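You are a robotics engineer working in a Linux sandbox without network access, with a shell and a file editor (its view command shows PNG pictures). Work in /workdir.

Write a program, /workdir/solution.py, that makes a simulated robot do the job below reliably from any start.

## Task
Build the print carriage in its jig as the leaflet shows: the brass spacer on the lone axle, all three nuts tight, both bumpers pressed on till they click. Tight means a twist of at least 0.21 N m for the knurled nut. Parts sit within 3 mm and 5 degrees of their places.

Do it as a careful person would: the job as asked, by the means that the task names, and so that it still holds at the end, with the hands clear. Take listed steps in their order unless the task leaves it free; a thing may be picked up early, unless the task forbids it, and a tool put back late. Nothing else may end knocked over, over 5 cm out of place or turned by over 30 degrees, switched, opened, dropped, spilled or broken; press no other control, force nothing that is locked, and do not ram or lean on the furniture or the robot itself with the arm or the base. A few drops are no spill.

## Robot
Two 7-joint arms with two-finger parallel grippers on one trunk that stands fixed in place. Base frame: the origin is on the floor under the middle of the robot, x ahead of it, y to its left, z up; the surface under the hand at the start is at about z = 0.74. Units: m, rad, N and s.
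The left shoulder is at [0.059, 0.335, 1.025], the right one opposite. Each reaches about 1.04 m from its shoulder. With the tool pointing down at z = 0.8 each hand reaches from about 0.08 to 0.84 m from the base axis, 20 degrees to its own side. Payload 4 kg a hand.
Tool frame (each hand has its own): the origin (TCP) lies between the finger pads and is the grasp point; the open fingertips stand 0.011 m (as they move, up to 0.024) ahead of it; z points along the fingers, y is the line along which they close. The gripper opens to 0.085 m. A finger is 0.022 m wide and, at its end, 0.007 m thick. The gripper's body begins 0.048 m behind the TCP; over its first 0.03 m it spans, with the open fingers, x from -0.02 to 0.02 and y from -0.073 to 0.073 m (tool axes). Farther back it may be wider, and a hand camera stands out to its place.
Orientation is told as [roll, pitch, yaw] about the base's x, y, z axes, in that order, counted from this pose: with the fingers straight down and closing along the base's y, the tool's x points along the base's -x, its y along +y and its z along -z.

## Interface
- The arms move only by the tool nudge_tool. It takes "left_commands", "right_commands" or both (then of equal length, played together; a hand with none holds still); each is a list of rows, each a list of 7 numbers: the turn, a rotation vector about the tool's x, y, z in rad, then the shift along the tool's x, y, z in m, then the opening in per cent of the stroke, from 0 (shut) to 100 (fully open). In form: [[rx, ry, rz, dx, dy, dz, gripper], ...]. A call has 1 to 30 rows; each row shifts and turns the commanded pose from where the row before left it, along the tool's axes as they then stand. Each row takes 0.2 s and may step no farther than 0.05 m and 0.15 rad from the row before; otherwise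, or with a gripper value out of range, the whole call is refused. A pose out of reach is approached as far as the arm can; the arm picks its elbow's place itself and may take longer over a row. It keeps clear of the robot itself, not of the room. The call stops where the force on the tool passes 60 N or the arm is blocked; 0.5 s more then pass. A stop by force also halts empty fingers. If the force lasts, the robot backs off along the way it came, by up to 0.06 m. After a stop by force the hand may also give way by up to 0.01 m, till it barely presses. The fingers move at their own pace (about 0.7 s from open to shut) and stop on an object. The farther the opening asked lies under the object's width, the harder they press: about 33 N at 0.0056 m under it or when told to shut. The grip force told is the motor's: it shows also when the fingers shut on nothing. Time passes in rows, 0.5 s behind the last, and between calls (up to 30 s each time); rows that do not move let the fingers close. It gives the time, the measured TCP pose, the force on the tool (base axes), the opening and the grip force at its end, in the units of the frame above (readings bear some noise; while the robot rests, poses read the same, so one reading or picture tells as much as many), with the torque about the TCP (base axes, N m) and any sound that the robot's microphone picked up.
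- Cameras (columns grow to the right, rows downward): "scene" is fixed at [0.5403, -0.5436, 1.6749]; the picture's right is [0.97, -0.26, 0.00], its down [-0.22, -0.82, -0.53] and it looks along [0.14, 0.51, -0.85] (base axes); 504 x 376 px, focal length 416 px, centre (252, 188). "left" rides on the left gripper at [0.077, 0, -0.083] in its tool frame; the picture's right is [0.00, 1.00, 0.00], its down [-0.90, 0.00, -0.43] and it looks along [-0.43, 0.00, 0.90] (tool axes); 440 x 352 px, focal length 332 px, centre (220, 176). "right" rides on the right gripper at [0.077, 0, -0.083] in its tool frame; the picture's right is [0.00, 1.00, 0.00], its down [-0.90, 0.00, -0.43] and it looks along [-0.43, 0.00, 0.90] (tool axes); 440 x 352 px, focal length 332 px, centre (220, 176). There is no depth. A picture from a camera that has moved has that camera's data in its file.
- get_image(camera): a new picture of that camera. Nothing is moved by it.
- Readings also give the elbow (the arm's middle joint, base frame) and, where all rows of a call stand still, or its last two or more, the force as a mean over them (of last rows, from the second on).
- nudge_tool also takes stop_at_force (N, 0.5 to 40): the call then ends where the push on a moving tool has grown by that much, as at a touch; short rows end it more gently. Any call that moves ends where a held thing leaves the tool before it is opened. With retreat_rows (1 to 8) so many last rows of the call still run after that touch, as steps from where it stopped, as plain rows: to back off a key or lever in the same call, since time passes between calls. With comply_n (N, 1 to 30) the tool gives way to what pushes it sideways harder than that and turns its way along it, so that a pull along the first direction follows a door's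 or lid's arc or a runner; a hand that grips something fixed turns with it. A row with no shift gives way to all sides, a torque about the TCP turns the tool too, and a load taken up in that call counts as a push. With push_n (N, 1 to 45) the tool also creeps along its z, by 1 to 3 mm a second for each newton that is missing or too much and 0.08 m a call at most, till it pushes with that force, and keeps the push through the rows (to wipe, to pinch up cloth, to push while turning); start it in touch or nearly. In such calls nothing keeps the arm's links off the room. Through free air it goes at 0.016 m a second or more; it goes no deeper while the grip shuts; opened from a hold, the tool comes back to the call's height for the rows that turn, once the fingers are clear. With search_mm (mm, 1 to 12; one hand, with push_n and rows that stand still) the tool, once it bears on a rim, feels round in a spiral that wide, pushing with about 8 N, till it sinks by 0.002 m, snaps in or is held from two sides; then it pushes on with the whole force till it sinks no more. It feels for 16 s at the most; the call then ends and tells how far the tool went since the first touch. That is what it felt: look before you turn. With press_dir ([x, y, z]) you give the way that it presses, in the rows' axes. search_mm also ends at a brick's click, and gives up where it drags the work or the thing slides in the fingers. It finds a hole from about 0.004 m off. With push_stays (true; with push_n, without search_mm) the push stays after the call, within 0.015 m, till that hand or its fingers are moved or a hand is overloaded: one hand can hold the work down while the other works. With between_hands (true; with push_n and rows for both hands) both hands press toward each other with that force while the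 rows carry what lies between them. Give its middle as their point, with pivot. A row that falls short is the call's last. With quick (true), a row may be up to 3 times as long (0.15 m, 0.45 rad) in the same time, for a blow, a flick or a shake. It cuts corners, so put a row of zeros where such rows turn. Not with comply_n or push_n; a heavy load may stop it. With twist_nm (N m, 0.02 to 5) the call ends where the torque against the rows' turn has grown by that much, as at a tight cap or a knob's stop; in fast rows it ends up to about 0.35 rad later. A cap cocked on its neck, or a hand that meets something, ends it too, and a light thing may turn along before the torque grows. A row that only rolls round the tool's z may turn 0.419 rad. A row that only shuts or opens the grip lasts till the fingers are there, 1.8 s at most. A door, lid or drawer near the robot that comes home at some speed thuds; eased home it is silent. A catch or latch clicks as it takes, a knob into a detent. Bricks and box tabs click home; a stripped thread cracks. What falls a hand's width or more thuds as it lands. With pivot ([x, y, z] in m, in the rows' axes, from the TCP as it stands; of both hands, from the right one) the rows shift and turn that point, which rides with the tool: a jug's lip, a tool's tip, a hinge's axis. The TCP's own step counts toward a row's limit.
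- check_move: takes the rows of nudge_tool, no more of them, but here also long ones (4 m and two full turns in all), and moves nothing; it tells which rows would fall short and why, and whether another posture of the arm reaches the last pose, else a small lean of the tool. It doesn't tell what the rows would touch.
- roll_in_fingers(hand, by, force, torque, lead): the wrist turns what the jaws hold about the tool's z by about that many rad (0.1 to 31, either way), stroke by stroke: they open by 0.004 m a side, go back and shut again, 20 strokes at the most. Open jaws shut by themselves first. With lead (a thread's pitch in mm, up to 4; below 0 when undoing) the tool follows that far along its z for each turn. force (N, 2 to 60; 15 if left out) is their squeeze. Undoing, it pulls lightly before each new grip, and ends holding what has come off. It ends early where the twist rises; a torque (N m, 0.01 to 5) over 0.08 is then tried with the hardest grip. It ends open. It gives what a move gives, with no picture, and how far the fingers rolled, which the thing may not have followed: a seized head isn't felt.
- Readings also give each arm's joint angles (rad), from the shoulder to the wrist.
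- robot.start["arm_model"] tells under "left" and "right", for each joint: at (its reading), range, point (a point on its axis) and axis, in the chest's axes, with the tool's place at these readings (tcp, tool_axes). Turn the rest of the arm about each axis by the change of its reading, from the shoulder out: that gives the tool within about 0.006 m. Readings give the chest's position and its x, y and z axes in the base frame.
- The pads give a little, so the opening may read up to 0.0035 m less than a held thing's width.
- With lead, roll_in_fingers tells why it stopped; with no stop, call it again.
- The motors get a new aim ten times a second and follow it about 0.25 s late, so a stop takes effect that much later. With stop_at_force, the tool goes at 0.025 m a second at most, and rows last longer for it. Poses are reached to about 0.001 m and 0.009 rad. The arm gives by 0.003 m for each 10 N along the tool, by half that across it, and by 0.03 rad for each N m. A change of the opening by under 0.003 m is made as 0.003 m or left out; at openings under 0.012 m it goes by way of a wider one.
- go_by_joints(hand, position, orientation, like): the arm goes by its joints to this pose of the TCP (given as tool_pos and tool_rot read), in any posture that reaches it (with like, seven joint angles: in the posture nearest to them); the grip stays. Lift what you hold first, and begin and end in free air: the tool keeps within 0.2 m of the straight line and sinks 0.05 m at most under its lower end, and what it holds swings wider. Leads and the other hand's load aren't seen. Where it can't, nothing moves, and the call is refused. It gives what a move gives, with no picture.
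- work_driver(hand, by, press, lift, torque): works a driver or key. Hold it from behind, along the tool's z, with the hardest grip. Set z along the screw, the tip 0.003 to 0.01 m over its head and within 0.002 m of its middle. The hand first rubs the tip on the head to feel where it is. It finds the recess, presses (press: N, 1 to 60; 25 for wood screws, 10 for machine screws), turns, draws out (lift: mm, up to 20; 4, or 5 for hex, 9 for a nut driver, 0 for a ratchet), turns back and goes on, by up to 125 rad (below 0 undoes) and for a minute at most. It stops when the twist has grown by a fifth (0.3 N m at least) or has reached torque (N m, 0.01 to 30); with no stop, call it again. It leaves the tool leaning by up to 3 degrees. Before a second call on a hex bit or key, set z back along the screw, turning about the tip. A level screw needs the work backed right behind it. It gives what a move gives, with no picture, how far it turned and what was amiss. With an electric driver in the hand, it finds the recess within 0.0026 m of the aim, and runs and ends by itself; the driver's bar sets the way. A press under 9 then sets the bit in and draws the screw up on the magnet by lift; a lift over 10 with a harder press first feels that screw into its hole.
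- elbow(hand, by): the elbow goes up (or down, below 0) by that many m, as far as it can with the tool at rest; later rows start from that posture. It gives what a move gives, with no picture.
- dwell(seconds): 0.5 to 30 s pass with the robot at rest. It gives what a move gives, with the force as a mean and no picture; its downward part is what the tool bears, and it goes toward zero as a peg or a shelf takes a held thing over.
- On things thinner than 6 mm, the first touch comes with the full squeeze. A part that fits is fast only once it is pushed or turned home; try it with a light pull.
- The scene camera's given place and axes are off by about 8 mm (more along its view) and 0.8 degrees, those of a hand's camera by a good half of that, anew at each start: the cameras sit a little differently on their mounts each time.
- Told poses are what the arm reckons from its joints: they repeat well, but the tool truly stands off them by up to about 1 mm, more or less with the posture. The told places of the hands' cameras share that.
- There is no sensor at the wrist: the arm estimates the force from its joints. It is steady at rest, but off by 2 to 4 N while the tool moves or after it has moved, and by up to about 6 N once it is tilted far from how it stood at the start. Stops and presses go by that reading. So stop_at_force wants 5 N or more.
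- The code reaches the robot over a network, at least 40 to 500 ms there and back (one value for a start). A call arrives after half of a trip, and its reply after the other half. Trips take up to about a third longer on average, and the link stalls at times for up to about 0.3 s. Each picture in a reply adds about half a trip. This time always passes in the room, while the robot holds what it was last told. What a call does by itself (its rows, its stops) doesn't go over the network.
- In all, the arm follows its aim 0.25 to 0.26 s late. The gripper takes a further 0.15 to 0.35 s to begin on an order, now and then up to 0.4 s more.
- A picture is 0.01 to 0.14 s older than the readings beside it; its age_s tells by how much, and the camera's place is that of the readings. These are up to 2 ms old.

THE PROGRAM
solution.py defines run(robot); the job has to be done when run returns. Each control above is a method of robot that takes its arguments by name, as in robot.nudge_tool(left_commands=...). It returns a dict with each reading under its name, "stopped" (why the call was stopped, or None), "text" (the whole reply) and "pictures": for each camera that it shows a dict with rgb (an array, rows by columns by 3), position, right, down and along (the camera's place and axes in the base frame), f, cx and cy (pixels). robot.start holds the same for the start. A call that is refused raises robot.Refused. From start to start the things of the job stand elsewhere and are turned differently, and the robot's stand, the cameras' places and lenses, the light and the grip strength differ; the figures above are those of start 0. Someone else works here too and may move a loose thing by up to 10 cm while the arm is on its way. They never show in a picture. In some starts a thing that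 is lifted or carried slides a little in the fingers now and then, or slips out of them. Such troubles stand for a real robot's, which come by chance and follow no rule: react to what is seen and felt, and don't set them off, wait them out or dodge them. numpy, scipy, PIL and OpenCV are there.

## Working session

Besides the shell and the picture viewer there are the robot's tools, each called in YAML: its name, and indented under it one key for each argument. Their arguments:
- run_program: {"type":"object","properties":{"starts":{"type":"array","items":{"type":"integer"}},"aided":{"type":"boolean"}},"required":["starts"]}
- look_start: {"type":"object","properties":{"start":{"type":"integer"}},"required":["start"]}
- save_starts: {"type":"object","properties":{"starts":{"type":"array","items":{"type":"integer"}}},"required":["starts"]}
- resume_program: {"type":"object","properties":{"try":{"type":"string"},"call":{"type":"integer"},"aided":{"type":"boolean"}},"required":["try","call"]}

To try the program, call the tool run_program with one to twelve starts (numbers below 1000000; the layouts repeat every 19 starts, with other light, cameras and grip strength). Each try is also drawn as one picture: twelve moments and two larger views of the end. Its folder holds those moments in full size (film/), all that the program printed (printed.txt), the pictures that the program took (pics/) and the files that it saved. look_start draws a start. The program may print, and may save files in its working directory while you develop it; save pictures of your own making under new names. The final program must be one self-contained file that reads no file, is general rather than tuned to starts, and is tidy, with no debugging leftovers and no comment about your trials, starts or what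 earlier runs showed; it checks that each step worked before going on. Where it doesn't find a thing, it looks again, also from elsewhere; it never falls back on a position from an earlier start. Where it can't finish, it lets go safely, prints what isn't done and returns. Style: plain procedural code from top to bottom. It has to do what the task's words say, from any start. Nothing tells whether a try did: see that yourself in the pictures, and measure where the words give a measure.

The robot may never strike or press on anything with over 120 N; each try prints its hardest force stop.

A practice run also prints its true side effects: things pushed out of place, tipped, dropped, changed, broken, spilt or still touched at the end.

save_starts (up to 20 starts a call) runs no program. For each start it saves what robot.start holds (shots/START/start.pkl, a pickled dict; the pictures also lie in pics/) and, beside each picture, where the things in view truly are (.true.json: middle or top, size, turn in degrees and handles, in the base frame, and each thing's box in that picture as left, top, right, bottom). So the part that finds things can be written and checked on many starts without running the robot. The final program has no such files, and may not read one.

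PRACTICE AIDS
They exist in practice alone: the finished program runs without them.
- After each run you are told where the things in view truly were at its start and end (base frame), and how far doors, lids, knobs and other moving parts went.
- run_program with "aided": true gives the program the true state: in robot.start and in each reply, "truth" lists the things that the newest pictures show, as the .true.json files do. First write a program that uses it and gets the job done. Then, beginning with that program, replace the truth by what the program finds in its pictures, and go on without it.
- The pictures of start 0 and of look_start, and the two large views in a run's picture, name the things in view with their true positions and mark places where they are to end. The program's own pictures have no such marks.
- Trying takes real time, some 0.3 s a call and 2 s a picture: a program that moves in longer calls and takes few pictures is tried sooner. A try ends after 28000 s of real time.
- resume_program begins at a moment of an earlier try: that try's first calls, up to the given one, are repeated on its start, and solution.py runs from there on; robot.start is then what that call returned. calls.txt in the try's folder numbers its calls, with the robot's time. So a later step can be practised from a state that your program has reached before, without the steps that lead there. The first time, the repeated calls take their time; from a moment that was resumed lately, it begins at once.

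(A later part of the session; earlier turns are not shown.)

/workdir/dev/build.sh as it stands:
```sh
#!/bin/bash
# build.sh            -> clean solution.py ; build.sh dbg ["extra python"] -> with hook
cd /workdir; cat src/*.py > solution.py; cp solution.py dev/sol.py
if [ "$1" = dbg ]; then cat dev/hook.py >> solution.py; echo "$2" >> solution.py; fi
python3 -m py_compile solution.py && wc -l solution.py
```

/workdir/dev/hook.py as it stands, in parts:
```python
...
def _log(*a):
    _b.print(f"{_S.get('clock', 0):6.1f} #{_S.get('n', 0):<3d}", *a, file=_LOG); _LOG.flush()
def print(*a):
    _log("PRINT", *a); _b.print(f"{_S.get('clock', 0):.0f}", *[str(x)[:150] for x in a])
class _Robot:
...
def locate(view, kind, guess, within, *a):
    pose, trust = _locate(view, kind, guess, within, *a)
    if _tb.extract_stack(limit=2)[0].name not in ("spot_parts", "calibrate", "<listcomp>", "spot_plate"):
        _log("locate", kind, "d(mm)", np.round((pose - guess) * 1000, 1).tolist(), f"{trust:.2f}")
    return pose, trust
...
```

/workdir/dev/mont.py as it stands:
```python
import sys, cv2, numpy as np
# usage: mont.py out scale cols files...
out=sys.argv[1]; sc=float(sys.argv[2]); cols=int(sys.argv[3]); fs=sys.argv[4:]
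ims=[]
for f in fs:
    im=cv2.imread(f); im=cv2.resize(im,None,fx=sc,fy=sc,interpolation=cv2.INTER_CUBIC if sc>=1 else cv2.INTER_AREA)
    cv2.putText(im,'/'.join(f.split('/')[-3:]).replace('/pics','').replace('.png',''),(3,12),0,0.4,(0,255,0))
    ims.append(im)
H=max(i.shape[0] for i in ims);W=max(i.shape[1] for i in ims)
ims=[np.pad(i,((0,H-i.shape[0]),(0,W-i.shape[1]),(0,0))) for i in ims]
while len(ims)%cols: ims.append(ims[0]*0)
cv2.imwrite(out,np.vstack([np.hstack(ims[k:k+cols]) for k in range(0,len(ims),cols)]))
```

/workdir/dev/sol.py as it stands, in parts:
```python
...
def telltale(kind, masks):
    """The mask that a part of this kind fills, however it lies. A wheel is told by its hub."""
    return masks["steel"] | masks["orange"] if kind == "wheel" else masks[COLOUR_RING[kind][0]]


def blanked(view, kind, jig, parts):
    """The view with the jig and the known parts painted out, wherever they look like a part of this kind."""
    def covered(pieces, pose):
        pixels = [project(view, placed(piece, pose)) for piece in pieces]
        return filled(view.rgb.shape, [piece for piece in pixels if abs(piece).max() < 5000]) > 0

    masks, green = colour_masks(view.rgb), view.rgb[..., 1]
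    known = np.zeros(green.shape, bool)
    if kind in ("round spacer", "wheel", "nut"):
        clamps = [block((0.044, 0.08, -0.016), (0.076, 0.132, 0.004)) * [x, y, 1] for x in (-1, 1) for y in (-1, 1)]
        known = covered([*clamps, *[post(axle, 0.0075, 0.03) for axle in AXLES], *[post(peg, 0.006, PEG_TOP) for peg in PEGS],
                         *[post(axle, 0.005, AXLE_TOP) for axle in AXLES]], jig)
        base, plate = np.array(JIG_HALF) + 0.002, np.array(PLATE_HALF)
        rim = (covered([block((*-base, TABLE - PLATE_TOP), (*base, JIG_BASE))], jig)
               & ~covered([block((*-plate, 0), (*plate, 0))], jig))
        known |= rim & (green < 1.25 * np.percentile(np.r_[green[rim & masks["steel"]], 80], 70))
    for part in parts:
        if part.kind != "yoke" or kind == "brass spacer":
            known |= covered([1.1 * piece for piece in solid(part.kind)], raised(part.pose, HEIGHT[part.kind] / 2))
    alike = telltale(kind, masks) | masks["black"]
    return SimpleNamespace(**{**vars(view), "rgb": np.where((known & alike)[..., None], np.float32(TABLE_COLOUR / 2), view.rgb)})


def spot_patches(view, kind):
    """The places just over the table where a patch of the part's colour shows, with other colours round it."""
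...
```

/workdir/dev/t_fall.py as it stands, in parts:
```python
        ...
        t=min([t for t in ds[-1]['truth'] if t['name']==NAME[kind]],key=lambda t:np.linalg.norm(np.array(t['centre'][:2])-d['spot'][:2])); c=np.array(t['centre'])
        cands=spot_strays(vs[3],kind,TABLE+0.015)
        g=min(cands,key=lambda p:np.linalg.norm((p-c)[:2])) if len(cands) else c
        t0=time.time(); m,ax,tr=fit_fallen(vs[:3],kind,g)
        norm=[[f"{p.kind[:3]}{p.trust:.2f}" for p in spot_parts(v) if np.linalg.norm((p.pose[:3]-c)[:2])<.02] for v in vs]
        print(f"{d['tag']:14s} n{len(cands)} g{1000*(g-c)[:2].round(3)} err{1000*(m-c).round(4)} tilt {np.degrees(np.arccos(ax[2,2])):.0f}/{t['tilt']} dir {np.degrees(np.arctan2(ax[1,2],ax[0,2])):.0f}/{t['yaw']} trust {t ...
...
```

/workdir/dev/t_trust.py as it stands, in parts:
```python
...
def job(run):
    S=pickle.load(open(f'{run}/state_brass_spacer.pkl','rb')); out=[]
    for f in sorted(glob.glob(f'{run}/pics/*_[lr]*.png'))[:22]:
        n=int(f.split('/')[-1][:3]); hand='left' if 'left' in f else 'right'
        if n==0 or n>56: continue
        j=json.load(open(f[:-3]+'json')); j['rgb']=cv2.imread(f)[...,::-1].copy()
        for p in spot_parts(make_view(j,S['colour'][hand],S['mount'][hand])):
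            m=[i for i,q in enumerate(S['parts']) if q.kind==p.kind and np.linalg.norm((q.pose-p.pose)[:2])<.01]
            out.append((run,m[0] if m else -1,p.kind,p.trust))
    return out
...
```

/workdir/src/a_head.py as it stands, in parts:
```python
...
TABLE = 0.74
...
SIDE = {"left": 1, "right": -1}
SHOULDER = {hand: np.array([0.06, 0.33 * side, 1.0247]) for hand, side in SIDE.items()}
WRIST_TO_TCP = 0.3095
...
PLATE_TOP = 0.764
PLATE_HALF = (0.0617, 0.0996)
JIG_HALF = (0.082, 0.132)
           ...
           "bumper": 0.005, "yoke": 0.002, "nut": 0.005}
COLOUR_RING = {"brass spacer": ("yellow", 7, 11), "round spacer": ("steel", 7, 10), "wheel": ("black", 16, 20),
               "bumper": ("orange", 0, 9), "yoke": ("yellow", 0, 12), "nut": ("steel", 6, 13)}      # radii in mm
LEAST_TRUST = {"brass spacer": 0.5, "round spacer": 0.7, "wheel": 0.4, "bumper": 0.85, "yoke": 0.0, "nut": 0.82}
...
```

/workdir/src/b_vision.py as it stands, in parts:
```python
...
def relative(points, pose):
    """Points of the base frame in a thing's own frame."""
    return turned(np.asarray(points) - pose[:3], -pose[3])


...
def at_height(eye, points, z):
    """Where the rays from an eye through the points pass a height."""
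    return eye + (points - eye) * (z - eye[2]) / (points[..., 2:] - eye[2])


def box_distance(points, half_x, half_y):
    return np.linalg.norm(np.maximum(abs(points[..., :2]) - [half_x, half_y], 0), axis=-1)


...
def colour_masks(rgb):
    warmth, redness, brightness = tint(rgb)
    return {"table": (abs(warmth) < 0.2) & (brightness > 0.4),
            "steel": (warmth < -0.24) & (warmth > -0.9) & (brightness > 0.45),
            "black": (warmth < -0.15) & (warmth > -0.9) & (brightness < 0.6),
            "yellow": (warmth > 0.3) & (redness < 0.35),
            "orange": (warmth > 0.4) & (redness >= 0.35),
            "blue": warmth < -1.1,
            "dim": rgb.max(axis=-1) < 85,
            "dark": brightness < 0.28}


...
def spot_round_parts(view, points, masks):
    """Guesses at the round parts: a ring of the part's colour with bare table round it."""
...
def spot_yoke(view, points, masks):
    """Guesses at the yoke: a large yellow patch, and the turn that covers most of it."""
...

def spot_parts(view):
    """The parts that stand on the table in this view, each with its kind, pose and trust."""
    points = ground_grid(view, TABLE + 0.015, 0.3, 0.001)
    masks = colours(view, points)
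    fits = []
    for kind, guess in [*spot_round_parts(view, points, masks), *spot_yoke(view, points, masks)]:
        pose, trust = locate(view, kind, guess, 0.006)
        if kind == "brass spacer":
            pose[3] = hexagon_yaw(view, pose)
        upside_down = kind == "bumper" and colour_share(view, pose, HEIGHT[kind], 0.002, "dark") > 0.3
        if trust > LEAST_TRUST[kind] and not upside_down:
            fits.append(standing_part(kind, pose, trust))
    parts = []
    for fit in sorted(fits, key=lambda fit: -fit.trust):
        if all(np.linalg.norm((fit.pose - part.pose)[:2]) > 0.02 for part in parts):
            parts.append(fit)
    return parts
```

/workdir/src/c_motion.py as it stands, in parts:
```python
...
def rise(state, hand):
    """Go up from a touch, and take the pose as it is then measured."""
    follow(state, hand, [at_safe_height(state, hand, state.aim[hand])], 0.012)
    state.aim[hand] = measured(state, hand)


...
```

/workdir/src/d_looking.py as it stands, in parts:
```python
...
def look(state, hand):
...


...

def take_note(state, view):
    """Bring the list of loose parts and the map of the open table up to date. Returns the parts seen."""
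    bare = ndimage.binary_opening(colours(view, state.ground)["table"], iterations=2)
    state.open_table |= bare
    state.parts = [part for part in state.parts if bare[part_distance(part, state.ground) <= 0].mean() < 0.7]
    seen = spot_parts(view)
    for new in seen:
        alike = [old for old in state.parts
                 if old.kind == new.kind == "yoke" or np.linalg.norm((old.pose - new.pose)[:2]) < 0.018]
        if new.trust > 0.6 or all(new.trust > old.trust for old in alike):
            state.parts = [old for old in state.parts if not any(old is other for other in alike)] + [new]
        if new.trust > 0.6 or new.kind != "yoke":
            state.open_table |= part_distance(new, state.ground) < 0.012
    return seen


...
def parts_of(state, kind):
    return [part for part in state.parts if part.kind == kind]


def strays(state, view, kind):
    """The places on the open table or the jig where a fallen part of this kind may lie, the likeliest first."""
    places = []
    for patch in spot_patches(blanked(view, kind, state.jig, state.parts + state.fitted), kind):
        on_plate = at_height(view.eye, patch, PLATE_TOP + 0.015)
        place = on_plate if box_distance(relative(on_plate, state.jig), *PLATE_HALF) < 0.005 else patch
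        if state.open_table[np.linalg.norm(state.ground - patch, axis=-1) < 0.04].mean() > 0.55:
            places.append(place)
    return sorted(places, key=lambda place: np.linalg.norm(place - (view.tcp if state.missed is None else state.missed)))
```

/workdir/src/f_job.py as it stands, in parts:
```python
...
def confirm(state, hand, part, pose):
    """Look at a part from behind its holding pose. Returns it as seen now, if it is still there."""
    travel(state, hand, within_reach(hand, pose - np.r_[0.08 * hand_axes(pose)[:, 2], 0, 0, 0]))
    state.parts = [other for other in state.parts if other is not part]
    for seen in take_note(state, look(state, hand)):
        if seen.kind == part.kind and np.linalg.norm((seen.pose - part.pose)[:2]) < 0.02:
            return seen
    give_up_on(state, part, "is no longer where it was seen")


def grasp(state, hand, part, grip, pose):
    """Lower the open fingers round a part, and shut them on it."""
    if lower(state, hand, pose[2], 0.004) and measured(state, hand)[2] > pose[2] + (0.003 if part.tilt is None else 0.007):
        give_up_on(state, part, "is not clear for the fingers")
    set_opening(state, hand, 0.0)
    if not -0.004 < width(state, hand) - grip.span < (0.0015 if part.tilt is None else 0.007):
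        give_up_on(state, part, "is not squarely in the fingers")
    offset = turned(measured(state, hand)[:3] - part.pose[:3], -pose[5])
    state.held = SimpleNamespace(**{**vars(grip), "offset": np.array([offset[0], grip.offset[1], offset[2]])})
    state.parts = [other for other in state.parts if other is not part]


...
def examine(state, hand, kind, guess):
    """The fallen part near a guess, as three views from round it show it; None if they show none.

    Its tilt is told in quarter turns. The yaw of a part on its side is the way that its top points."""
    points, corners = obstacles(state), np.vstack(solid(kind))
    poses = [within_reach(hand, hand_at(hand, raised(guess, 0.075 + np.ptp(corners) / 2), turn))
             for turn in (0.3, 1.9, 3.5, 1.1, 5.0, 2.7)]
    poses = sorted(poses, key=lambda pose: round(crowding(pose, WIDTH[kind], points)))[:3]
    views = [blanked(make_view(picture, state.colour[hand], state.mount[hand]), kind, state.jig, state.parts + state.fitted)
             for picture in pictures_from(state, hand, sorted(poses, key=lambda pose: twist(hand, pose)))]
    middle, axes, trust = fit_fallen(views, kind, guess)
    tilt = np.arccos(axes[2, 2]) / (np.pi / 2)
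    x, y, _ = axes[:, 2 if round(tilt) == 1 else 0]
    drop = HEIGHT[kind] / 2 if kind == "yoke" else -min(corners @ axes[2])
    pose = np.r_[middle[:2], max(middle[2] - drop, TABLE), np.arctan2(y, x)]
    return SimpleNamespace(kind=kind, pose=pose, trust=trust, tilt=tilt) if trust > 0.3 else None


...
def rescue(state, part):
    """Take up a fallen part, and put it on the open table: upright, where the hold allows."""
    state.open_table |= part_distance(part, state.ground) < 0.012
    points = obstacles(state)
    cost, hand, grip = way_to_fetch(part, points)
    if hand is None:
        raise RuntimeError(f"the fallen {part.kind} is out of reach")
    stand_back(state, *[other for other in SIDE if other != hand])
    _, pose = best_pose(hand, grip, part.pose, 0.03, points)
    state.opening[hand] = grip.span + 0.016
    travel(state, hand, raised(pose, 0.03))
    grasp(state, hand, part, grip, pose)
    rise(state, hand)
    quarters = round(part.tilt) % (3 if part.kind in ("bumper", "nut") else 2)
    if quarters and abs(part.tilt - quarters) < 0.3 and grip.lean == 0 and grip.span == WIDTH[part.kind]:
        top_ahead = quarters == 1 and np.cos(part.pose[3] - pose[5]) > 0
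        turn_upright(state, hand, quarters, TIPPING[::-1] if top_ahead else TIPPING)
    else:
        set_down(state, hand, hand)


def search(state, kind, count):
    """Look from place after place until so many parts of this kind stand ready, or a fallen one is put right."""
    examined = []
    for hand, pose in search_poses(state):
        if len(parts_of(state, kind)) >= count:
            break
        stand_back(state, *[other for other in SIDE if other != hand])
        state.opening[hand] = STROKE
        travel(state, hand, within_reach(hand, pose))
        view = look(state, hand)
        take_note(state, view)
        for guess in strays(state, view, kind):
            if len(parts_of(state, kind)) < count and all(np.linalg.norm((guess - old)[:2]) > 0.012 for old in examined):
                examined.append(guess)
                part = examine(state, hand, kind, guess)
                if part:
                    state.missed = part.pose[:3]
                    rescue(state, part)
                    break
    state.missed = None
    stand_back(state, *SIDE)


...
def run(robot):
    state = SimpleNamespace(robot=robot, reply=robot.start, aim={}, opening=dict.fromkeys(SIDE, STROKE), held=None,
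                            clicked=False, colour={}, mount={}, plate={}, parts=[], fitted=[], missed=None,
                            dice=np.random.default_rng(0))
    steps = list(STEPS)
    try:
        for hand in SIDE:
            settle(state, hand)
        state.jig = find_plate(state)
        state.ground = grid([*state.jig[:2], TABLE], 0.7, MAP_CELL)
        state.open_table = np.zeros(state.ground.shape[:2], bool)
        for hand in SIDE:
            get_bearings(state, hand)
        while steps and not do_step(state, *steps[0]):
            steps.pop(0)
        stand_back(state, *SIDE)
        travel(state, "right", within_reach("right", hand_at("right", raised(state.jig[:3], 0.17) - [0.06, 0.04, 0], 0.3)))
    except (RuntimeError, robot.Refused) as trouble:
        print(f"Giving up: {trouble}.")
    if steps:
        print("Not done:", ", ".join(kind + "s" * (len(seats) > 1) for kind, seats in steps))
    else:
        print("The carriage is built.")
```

```bash
cd /workdir && grep -v "  \. " runs/015_start22/log.txt | awk '$1>385 && $1<470' | cut -c1-260; echo; grep -v "  \. " runs/015_start25/log.txt | awk '$1>425 && $1<560' | cut -c1-260
```

```text
 388.4 #222 PRINT Trying again: DROP wheel at [7, 140, 102] [].
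 398.1 #228 STRAYS   wheel -> () [0.1s]
 400.3 #230 STRAYS   wheel -> () [0.1s]
 402.4 #232 STRAYS   wheel -> () [0.1s]
 408.2 #234 STRAYS   wheel -> ([0.3615, 0.0145, 0.752]) [0.1s]
 416.8 #240 FIT_FALLEN (,,) wheel [0.3615, 0.0145, 0.752] -> ([0.3526, 0.0099, 0.8412],arr,0.6152) [0.5s]
 416.8 #240 EXAMINE  left wheel [0.3615, 0.0145, 0.752] -> {kind=wheel pose=[0.3526, 0.0099, 0.8248, 2.0463] trust=0.6152 tilt=1.673} [0.6s]
 416.8 #240 WAY_TO_FETCH {kind=wheel pose=[0.3526, 0.0099, 0.8248, 2.0463] trust=0.6152 tilt=1.673} arr -> (1.189,left,{kind=wheel lean=0 span=0.044 symmetry=24 turn=0.5236 offset=[0.0, 0.0, 0.024] cost=0}) [0.8s]
 425.2 #243 PRINT Trying again: the wheel is not squarely in the fingers.
 437.7 #249 STRAYS   wheel -> () [0.1s]
 439.8 #251 STRAYS   wheel -> () [0.1s]
 442.6 #253 STRAYS   wheel -> () [0.1s]
 448.4 #255 STRAYS   wheel -> ([0.3621, 0.0148, 0.752]) [0.1s]
 459.4 #261 FIT_FALLEN (,,) wheel [0.3621, 0.0148, 0.752] -> ([0.3071, 0.0242, 0.8028],arr,1.094) [0.5s]
 459.4 #261 EXAMINE  left wheel [0.3621, 0.0148, 0.752] -> {kind=wheel pose=[0.3071, 0.0242, 0.7852, -1.6638] trust=1.094 tilt=1.623} [0.6s]
 459.4 #261 WAY_TO_FETCH {kind=wheel pose=[0.3071, 0.0242, 0.7852, -1.6638] trust=1.094 tilt=1.623} arr -> (13.81,left,{kind=wheel lean=0 span=0.044 symmetry=24 turn=0.5236 offset=[0.0, 0.0, 0.024] cost=0}) [0.9s]
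 467.1 #264 PRINT Trying again: the wheel is not squarely in the fingers.

 432.8 #280 locate wheel d(mm) [-0.1, -0.1, 0.0, 0.1] 0.84
 432.8 #280 COLOUR_SHARE  [0.524, -0.0781, 0.776, -0.0014] 0.015 0.018 black -> 0.3214 [0.0s]
 432.8 #280 SEEN_SEATED  left wheel (0.034,-0.058,0.012) -> True [0.0s]
 438.1 #283 PLAN_MOVE  wheel ((-0.036,0,0.012)) -> {cost=0.4792 part={kind=wheel pose=[0.5489, 0.2402, 0.74, -0.1901] trust=0.881 tilt=None} hand=left grip={kind=wheel lean=0 span=0.044 symmetry=24 turn=0.5236 offset=[0.0, 0.0, 0.024] cost=0} seat=(-0.036,0,0.
 441.5 #286 PRINT Trying again: the wheel is no longer where it was seen.
 449.4 #292 STRAYS   wheel -> () [0.1s]
 454.8 #296 SEARCH  wheel 1 -> None [0.4s]
 454.8 #296 PLAN_MOVE  wheel ((-0.036,0,0.012)) -> {cost=0.4768 part={kind=wheel pose=[0.5495, 0.2403, 0.74, 0.0561] trust=0.9803 tilt=None} hand=left grip={kind=wheel lean=0 span=0.044 symmetry=24 turn=0.5236 offset=[0.0, 0.0, 0.024] cost=0} seat=(-0.036,0,0.
 458.0 #299 PRINT Trying again: the wheel is no longer where it was seen.
 465.9 #305 STRAYS   wheel -> ([0.5606, 0.2423, 0.752]) [0.1s]
 474.8 #311 FIT_FALLEN (,,) wheel [0.5606, 0.2423, 0.752] -> ([0.5493, 0.2395, 0.7475],arr,0.6002) [0.5s]
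 474.8 #311   truth guide wheel [0.549, 0.24, 0.747] -5.0 0
 474.8 #311 EXAMINE  left wheel [0.5606, 0.2423, 0.752] -> {kind=wheel pose=[0.5493, 0.2395, 0.74, 0.6149] trust=0.6002 tilt=0.05415} [0.6s]
 474.8 #311 WAY_TO_FETCH {kind=wheel pose=[0.5493, 0.2395, 0.74, 0.6149] trust=0.6002 tilt=0.05415} arr -> (0.01888,left,{kind=wheel lean=0 span=0.044 symmetry=24 turn=0.5236 offset=[0.0, 0.0, 0.024] cost=0}) [0.0s]
 488.1 #316 RESTING_POSE  left left -> [0.5493, 0.24, 0.7641, 0.0, -0.0, 0.0934] [0.0s]
 496.0 #321 RESCUE  {kind=wheel pose=[0.5493, 0.2395, 0.74, 0.6149] trust=0.6002 tilt=0.05415} -> None [0.1s]
 501.3 #325 SEARCH  wheel 1 -> None [1.2s]
 501.3 #325 PLAN_MOVE  wheel ((-0.036,0,0.012)) -> {cost=0.4807 part={kind=wheel pose=[0.5498, 0.24, 0.74, -0.4302] trust=0.5 tilt=None} hand=left grip={kind=wheel lean=0 span=0.044 symmetry=24 turn=0.5236 offset=[0.0, 0.0, 0.024] cost=0} seat=(-0.036,0,0.012)
 505.0 #328 PRINT Trying again: the wheel is no longer where it was seen.
 512.7 #334 STRAYS   wheel -> ([0.5608, 0.2399, 0.752]) [0.1s]
 521.5 #340 FIT_FALLEN (,,) wheel [0.5608, 0.2399, 0.752] -> ([0.5494, 0.2392, 0.7475],arr,0.5798) [0.5s]
 521.5 #340   truth guide wheel [0.549, 0.24, 0.747] -5.0 0
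 521.5 #340 EXAMINE  left wheel [0.5608, 0.2399, 0.752] -> {kind=wheel pose=[0.5494, 0.2392, 0.74, 0.4133] trust=0.5798 tilt=0.04903} [0.6s]
 521.5 #340 WAY_TO_FETCH {kind=wheel pose=[0.5494, 0.2392, 0.74, 0.4133] trust=0.5798 tilt=0.04903} arr -> (0.009761,left,{kind=wheel lean=0 span=0.044 symmetry=24 turn=0.5236 offset=[0.0, 0.0, 0.024] cost=0}) [0.0s]
 534.6 #345 RESTING_POSE  left left -> [0.5493, 0.24, 0.764, 0.0, -0.0, 0.1538] [0.0s]
 542.8 #350 RESCUE  {kind=wheel pose=[0.5494, 0.2392, 0.74, 0.4133] trust=0.5798 tilt=0.04903} -> None [0.1s]
 548.5 #354 SEARCH  wheel 1 -> None [1.2s]
 548.5 #354 PLAN_MOVE  wheel ((-0.036,0,0.012)) -> {cost=0.4716 part={kind=wheel pose=[0.5495, 0.24, 0.74, -0.3698] trust=0.5 tilt=None} hand=left grip={kind=wheel lean=0 span=0.044 symmetry=24 turn=0.5236 offset=[0.0, 0.0, 0.024] cost=0} seat=(-0.036,0,0.012)
 552.5 #357 PRINT Trying again: the wheel is no longer where it was seen.
```

```bash
cd /workdir && ls runs/015_start22/pics | grep png | awk -F_ '$1>=218 && $1<=242' | tr '\n' ' '; ls runs/015_start25/pics | grep png | awk -F_ '$1>=283 && $1<=300' | tr '\n' ' '; python3 dev/mont.py /tmp/m.png 0.8 4 $(ls runs/015_start22/pics/*.png | awk -F/ '{n=substr($4,1,3)+0} n>=221 && n<=236') $(ls runs/015_start25/pics/*.png | awk -F/ '{n=substr($4,1,3)+0} n>=285 && n<=293')
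```

```text
218_left.png 225_right.png 227_right.png 242_right.png 283_left.png 298_left.png 
```

View /tmp/m.png

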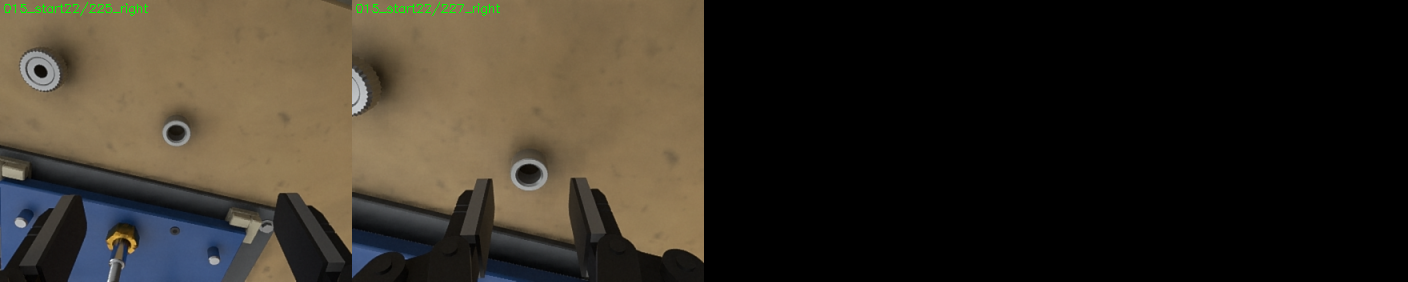

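```bash
cd /workdir && sed -n 1,12p runs/015_start22/calls.txt | cut -c1-150; ls runs/015_start22/pics | head -12 | tr '\n' ' '; cat runs/015_start22/pics/225_right.json | head -c 600
```

```text
1 3.4 s go_by_joints
2 6.0 s go_by_joints
3 6.2 s get_image
4 9.6 s nudge_tool
5 9.8 s get_image
6 13.2 s nudge_tool
7 14.3 s nudge_tool
8 16.2 s nudge_tool
9 16.4 s get_image
10 18.6 s nudge_tool
11 18.8 s get_image
12 20.8 s nudge_tool
000_left.json 000_left.png 000_right.json 000_right.png 000_scene.json 000_scene.png 004_scene.json 004_scene.png 006_left.json 006_left.png 011_left.json 011_left.png {"position": [0.3842, -0.0209, 0.9284], "right": [-0.2787, 0.9604, -0.0019], "down": [0.8646, 0.2518, 0.4347], "along": [0.4179, 0.1196, -0.9006], "f": 332.0, "cx": 220.0, "cy": 176.0, "age_s": 0.1}
```

```bash
cd /workdir && cat > dev/pics.py <<'E'
# pics.py out scale cols run:first-last ...  (call numbers as in log.txt)
import sys,glob,subprocess
fs=[]
for a in sys.argv[4:]:
    run,r=a.split(':'); lo,hi=map(int,r.split('-')); k=0
    for l in open(f'runs/{run}/calls.txt'):
        w=l.split()
        if w[-1]=='get_image':
            k+=1
            if lo<=int(w[0])<=hi: fs+=glob.glob(f'runs/{run}/pics/{int(w[0])+k:03d}_*.png')
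subprocess.run(['python3','dev/mont.py',*sys.argv[1:4],*fs])
E
python3 dev/pics.py /tmp/m.png 0.8 4 015_start22:221-240 015_start25:285-296
```

```text
(no output)
```

View /tmp/m.png

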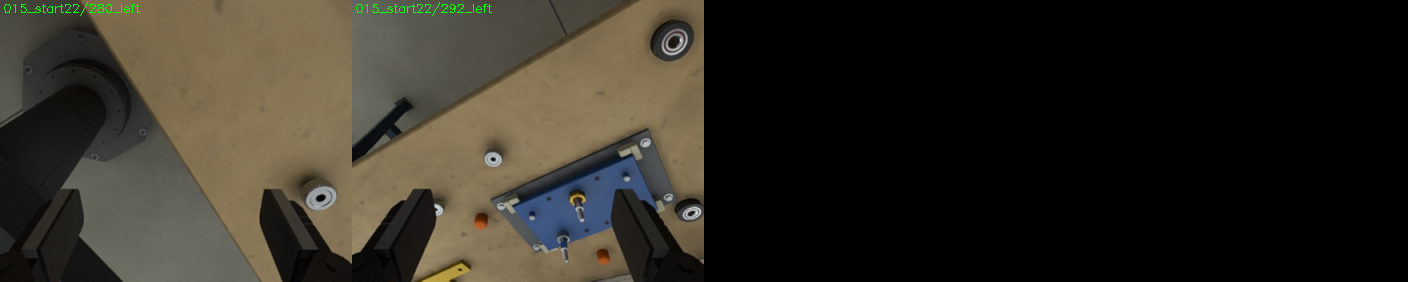

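```bash
cd /workdir && cat > dev/pics.py <<'E'
# pics.py out scale cols run:first-last ...  (call numbers as in log.txt)
import sys,glob,subprocess
fs=[]
for a in sys.argv[4:]:
    run,r=a.split(':'); lo,hi=map(int,r.split('-'))
    P=sorted([f for f in glob.glob(f'runs/{run}/pics/*.png') if not f.split('/')[-1].startswith('000')],key=lambda f:int(f.split('/')[-1].split('_')[0]))
    C=[int(l.split()[0]) for l in open(f'runs/{run}/calls.txt') if l.split()[-1]=='get_image']
    fs+=[p for p,c in zip(P,C) if lo<=c<=hi]
subprocess.run(['python3','dev/mont.py',*sys.argv[1:4],*fs])
E
python3 dev/pics.py /tmp/m.png 0.8 4 015_start22:221-240 015_start25:285-296
```

```text
(no output)
```

View /tmp/m.png

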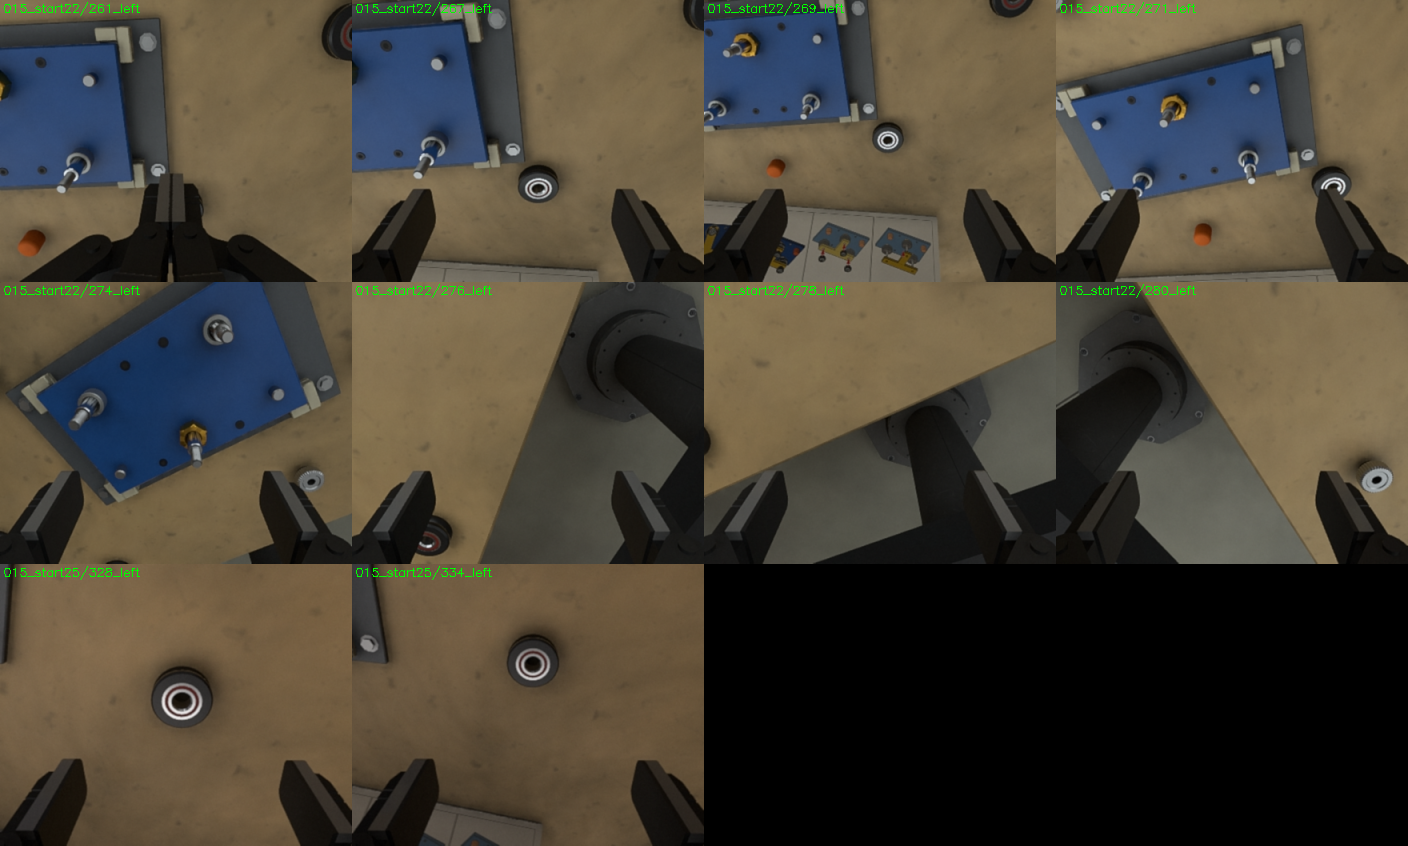

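```bash
cd /workdir && cat > dev/ed.py <<'E'
def sub(p, old, new):
    s=open(p).read(); assert s.count(old)==1,(p,old,s.count(old)); open(p,'w').write(s.replace(old,new))
A,V,F,M,L,P,J=['src/'+n+'.py' for n in ('a_head','b_vision','bb_fallen','c_motion','d_looking','e_plan','f_job')]; H='dev/hook.py'
E
python3 - <<'E'
import sys; sys.path.insert(0,'dev')
from ed import *
sub(A,'"wheel": ("black", 16, 20)','"wheel": ("grey", 16, 20)')
sub(V,'''            "black": (warmth < -0.15) & (warmth > -0.9) & (brightness < 0.6),
''','''            "grey": (warmth < -0.15) & (warmth > -0.9),
''')
sub(F,'''telltale(kind, masks) | masks["black"]''','''telltale(kind, masks) | masks["grey"]''')
sub(V,'''def spot_parts(view):
    """The parts that stand on the table in this view, each with its kind, pose and trust."""''','''def spot_parts(view, expected):
    """The parts that stand on the table in this view, each with its kind, pose and trust."""''')
sub(V,'''    for kind, guess in [*spot_round_parts(view, points, masks), *spot_yoke(view, points, masks)]:
        pose, trust = locate(view, kind, guess, 0.006)
''','''    guesses = [(*guess, LEAST_TRUST[guess[0]])
               for guess in [*spot_round_parts(view, points, masks), *spot_yoke(view, points, masks)]]
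    for kind, guess, least in guesses + [(part.kind, part.pose, max(LEAST_TRUST[part.kind], 0.75)) for part in expected]:
        pose, trust = locate(view, kind, guess, 0.006)
''')
sub(V,'if trust > LEAST_TRUST[kind] and not','if trust > least and not')
sub(L,'def take_note(state, view):','def take_note(state, view, *expected):')
sub(L,'seen = spot_parts(view)','seen = spot_parts(view, expected)')
sub(J,'for seen in take_note(state, look(state, hand)):','for seen in take_note(state, look(state, hand), part):')
s=open(L).read(); s=s[:s.index('def strays(')]+'''def over_table(state, point):
    """Whether a point lies over the open table or the jig, or in a small gap of their map."""
    known = ndimage.binary_closing(state.open_table, iterations=10)
    return known[np.linalg.norm((state.ground - point)[..., :2], axis=-1) < 0.009].all()


def strays(state, view, kind):
    """The places on the open table or the jig where a fallen part of this kind may lie, the likeliest first."""
    places = []
    for patch in spot_patches(blanked(view, kind, state.jig, state.parts + state.fitted), kind):
        on_plate = at_height(view.eye, patch, PLATE_TOP + 0.015)
        places.append(on_plate if box_distance(relative(on_plate, state.jig), *PLATE_HALF) < 0.005 else patch)
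    origin = view.tcp if state.missed is None else state.missed
    return sorted((place for place in places if over_table(state, place)), key=lambda place: np.linalg.norm(place - origin))
'''
open(L,'w').write(s)
sub(J,'''    return SimpleNamespace(kind=kind, pose=pose, trust=trust, tilt=tilt) if trust > 0.3 else None
''','''    by_jig = box_distance(relative(middle, state.jig), *JIG_HALF) < np.ptp(corners) / 2
    if trust > 0.3 and over_table(state, middle) and pose[2] < (PLATE_TOP + 0.06 if by_jig else TABLE + 0.008):
        return SimpleNamespace(kind=kind, pose=pose, trust=trust, tilt=tilt)
    return None
''')
sub(J,'''    examined = []
    for hand''','''    for hand''')
sub(J,'''            if len(parts_of(state, kind)) < count and all(np.linalg.norm((guess - old)[:2]) > 0.012 for old in examined):
                examined.append(guess)
''','''            tries = sum(np.linalg.norm((guess - old)[:2]) < 0.015 for old in state.examined)
            if len(parts_of(state, kind)) < count and tries < 2:
                state.examined.append(guess)
''')
sub(J,'''    grasp(state, hand, part, grip, pose)
    rise(state, hand)
''','''    grasp(state, hand, part, grip, pose)
    rise(state, hand)
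    state.examined = []
''')
sub(J,'missed=None,\n','missed=None, examined=[],\n')
E
sed -i 's/in spot_parts(v)/in spot_parts(v,[])/; s/spot_strays(vs\[3\],kind,TABLE+0.015)/spot_patches(vs[3],kind)/' dev/t_fall.py; sed -i "s/S\['mount'\]\[hand\])):/S['mount'][hand]),[]):/" dev/t_trust.py; dev/build.sh; python3 dev/t_trust.py; grep -v "  \. " runs/015_start22/log.txt | awk '$1>100 && $1<300' | cut -c1-220 | grep -v "locate\|COLOUR\|PLAN_M\|CONFIRM\|BRING"; grep -v "  \. " runs/015_start25/log.txt | awk '$1>115 && $1<300' | cut -c1-220 | grep -v "locate\|COLOUR\|PLAN_M\|CONFIRM\|BRING"
```

```text
1354 solution.py
brass spacer 63 pct [0.54 0.64 0.72 0.84] best per part [0.79 0.81 0.84 0.86] false [0.5  0.49 0.47 0.44 0.43]
round spacer 158 pct [0.72 0.82 0.88 0.94] best per part [0.91 0.94 0.95 0.98] false [0.68 0.61 0.6  0.6  0.55]
wheel 201 pct [0.37 0.57 0.69 0.88] best per part [0.68 0.8  0.81 0.83] false [0.27 0.24 0.22 0.21 0.2 ]
bumper 166 pct [0.46 0.89 1.   1.  ] best per part [1. 1. 1. 1.] false [0.31 0.29 0.23 0.19 0.17]
yoke 42 pct [0.21 0.77 0.88 0.97] best per part [0.77 0.89 0.94 0.97] false [0.31 0.26 0.25 0.21 0.19]
nut 213 pct [0.85 0.92 1.   1.  ] best per part [0.85 0.94 0.96 0.98] false [0.62 0.56 0.55 0.54 0.54]
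 105.0 #65  PRINT Trying again: DROP brass spacer at [-76, 167, 73] [('hex wheel', [0.506, 0.157, 0.752], 90)].
 114.2 #71  STRAYS   brass spacer -> ([0.5073, 0.1565, 0.752]) [0.1s]
 123.6 #77  FIT_FALLEN (,,) brass spacer [0.5073, 0.1565, 0.752] -> ([0.5068, 0.1564, 0.7501],arr,0.7762) [0.5s]
 123.6 #77    truth hex wheel spacer [0.506, 0.157, 0.752] 103.0 90
 123.6 #77  EXAMINE  left brass spacer [0.5073, 0.1565, 0.752] -> {kind=brass spacer pose=[0.5068, 0.1564, 0.74, -2.9017] trust=0.7762 tilt=0.9974} [0.6s]
 123.6 #77  WAY_TO_FETCH {kind=brass spacer pose=[0.5068, 0.1564, 0.74, -2.9017] trust=0.7762 tilt=0.9974} arr -> (0.1095,left,{kind=brass spacer lean=0 span=0.023 symmetry=2 turn=0 offset=[0.0, 0.0, 0.0259] cost=0}) [0.
 136.2 #82  TIPPING_POSE  left -> [0.4996, 0.17, 0.7662, 0.0, -0.0, 1.2509] [0.0s]
 161.2 #93  RESCUE  {kind=brass spacer pose=[0.5068, 0.1564, 0.74, -2.9017] trust=0.7762 tilt=0.9974} -> None [0.1s]
 167.1 #97  SEARCH  brass spacer 1 -> None [1.3s]
 201.9 #117 SEEN_SEATED  left brass spacer (-0.036,0,0) -> True [0.0s]
 207.8 #120 STEP round spacer [('yok', 0.668, -0.362), ('nut', 0.473, -0.233), ('nut', 0.519, -0.377), ('bum', 0.539, -0.191), ('whe', 0.696, 0.126), ('bum', 0.737, -0.046), ('nut', 0.439, -0.096), ('whe', 0.534, 0.309),
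 229.1 #134 PRINT Trying again: DROP round spacer at [39, 15, 102] [('round whe', [0.636, -0.004, 0.77], 0), ('hex wheel', [0.555, -0.02, 0.77], 180)].
 239.7 #140 STRAYS   round spacer -> ([0.6347, -0.0035, 0.779]) [0.1s]
 252.4 #149 FIT_FALLEN (,,) round spacer [0.6347, -0.0035, 0.779] -> ([0.6362, -0.0028, 0.7703],arr,0.834) [0.5s]
 252.4 #149   truth round wheel spacer [0.636, -0.004, 0.77] -63.0 0
 252.4 #149 EXAMINE  right round spacer [0.6347, -0.0035, 0.779] -> {kind=round spacer pose=[0.6362, -0.0028, 0.7629, 0.3641] trust=0.834 tilt=0.08499} [0.6s]
 252.4 #149 WAY_TO_FETCH {kind=round spacer pose=[0.6362, -0.0028, 0.7629, 0.3641] trust=0.834 tilt=0.08499} arr -> (2.612,right,{kind=round spacer lean=-0.04 span=0.021 symmetry=24 turn=0.5236 offset=[0.0004, 0.0, 0.026
 266.6 #154 RESTING_POSE  right right -> [0.4596, 0.0, 0.7668, 0.0, 0.04, -0.7722] [0.0s]
 277.0 #159 RESCUE  {kind=round spacer pose=[0.6362, -0.0028, 0.7629, 0.3641] trust=0.834 tilt=0.08499} -> None [1.5s]
 283.6 #163 SEARCH  round spacer 2 -> None [2.6s]
 117.9 #79  PRINT Trying again: DROP brass spacer at [-76, 73, 102] [('hex wheel', [0.29, 0.041, 0.746], 180)].
 127.2 #85  STRAYS   brass spacer -> () [0.1s]
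 129.2 #87  STRAYS   brass spacer -> () [0.1s]
 131.1 #89  STRAYS   brass spacer -> () [0.1s]
 136.7 #91  STRAYS   brass spacer -> () [0.1s]
 144.4 #95  SEARCH  brass spacer 1 -> None [2.0s]
 179.4 #114 SEEN_SEATED  left brass spacer (-0.036,0,0) -> True [0.0s]
 185.6 #117 STEP round spacer [('whe', 0.547, 0.243), ('whe', 0.581, 0.334), ('rou', 0.408, 0.226), ('whe', 0.365, 0.359), ('bum', 0.644, -0.371), ('bum', 0.295, -0.151), ('yok', 0.469, -0.396), ('nut', 0.394, -0.211), (
 204.0 #131 PRINT Trying again: DROP round spacer at [-55, 204, 65] [].
 212.4 #137 STRAYS   round spacer -> () [0.1s]
 218.1 #141 SEARCH  round spacer 2 -> None [0.5s]
 248.7 #160 SEEN_SEATED  left round spacer (0.034,0.058,0) -> True [0.0s]
 287.0 #183 SEEN_SEATED  right round spacer (0.034,-0.058,0) -> True [0.0s]
 292.3 #186 STEP wheel [('whe', 0.547, 0.243), ('whe', 0.581, 0.334), ('whe', 0.365, 0.359), ('bum', 0.644, -0.371), ('bum', 0.295, -0.151), ('yok', 0.469, -0.396), ('nut', 0.394, -0.211), ('nut', 0.32, -0.003), ('nut', 
 295.9 #189 PRINT Trying again: the wheel is no longer where it was seen.
```

```bash
cd /workdir && python3 - <<'E'
import sys; sys.path.insert(0,'dev')
from ed import *
sub(J,'grip.lean == 0 and','abs(grip.lean) < 0.1 and')
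sub(H,'''_log("PRINT", *a); _b.print(f"{_S.get('clock', 0):.0f}", *[str(x)[:150] for x in a])''','''_log("PRINT", *a); _S["p"] = _S.get("p", 0) + 1
    if _S["p"] < 16 or not str(a[0]).startswith("Trying"): _b.print(f"{_S.get('clock', 0):.0f}", *[str(x).replace("Trying again: ", "")[:110] for x in a])''')
E
dev/build.sh dbg "$(cat dev/x_drop.py)"
```

```text
1451 solution.py
```

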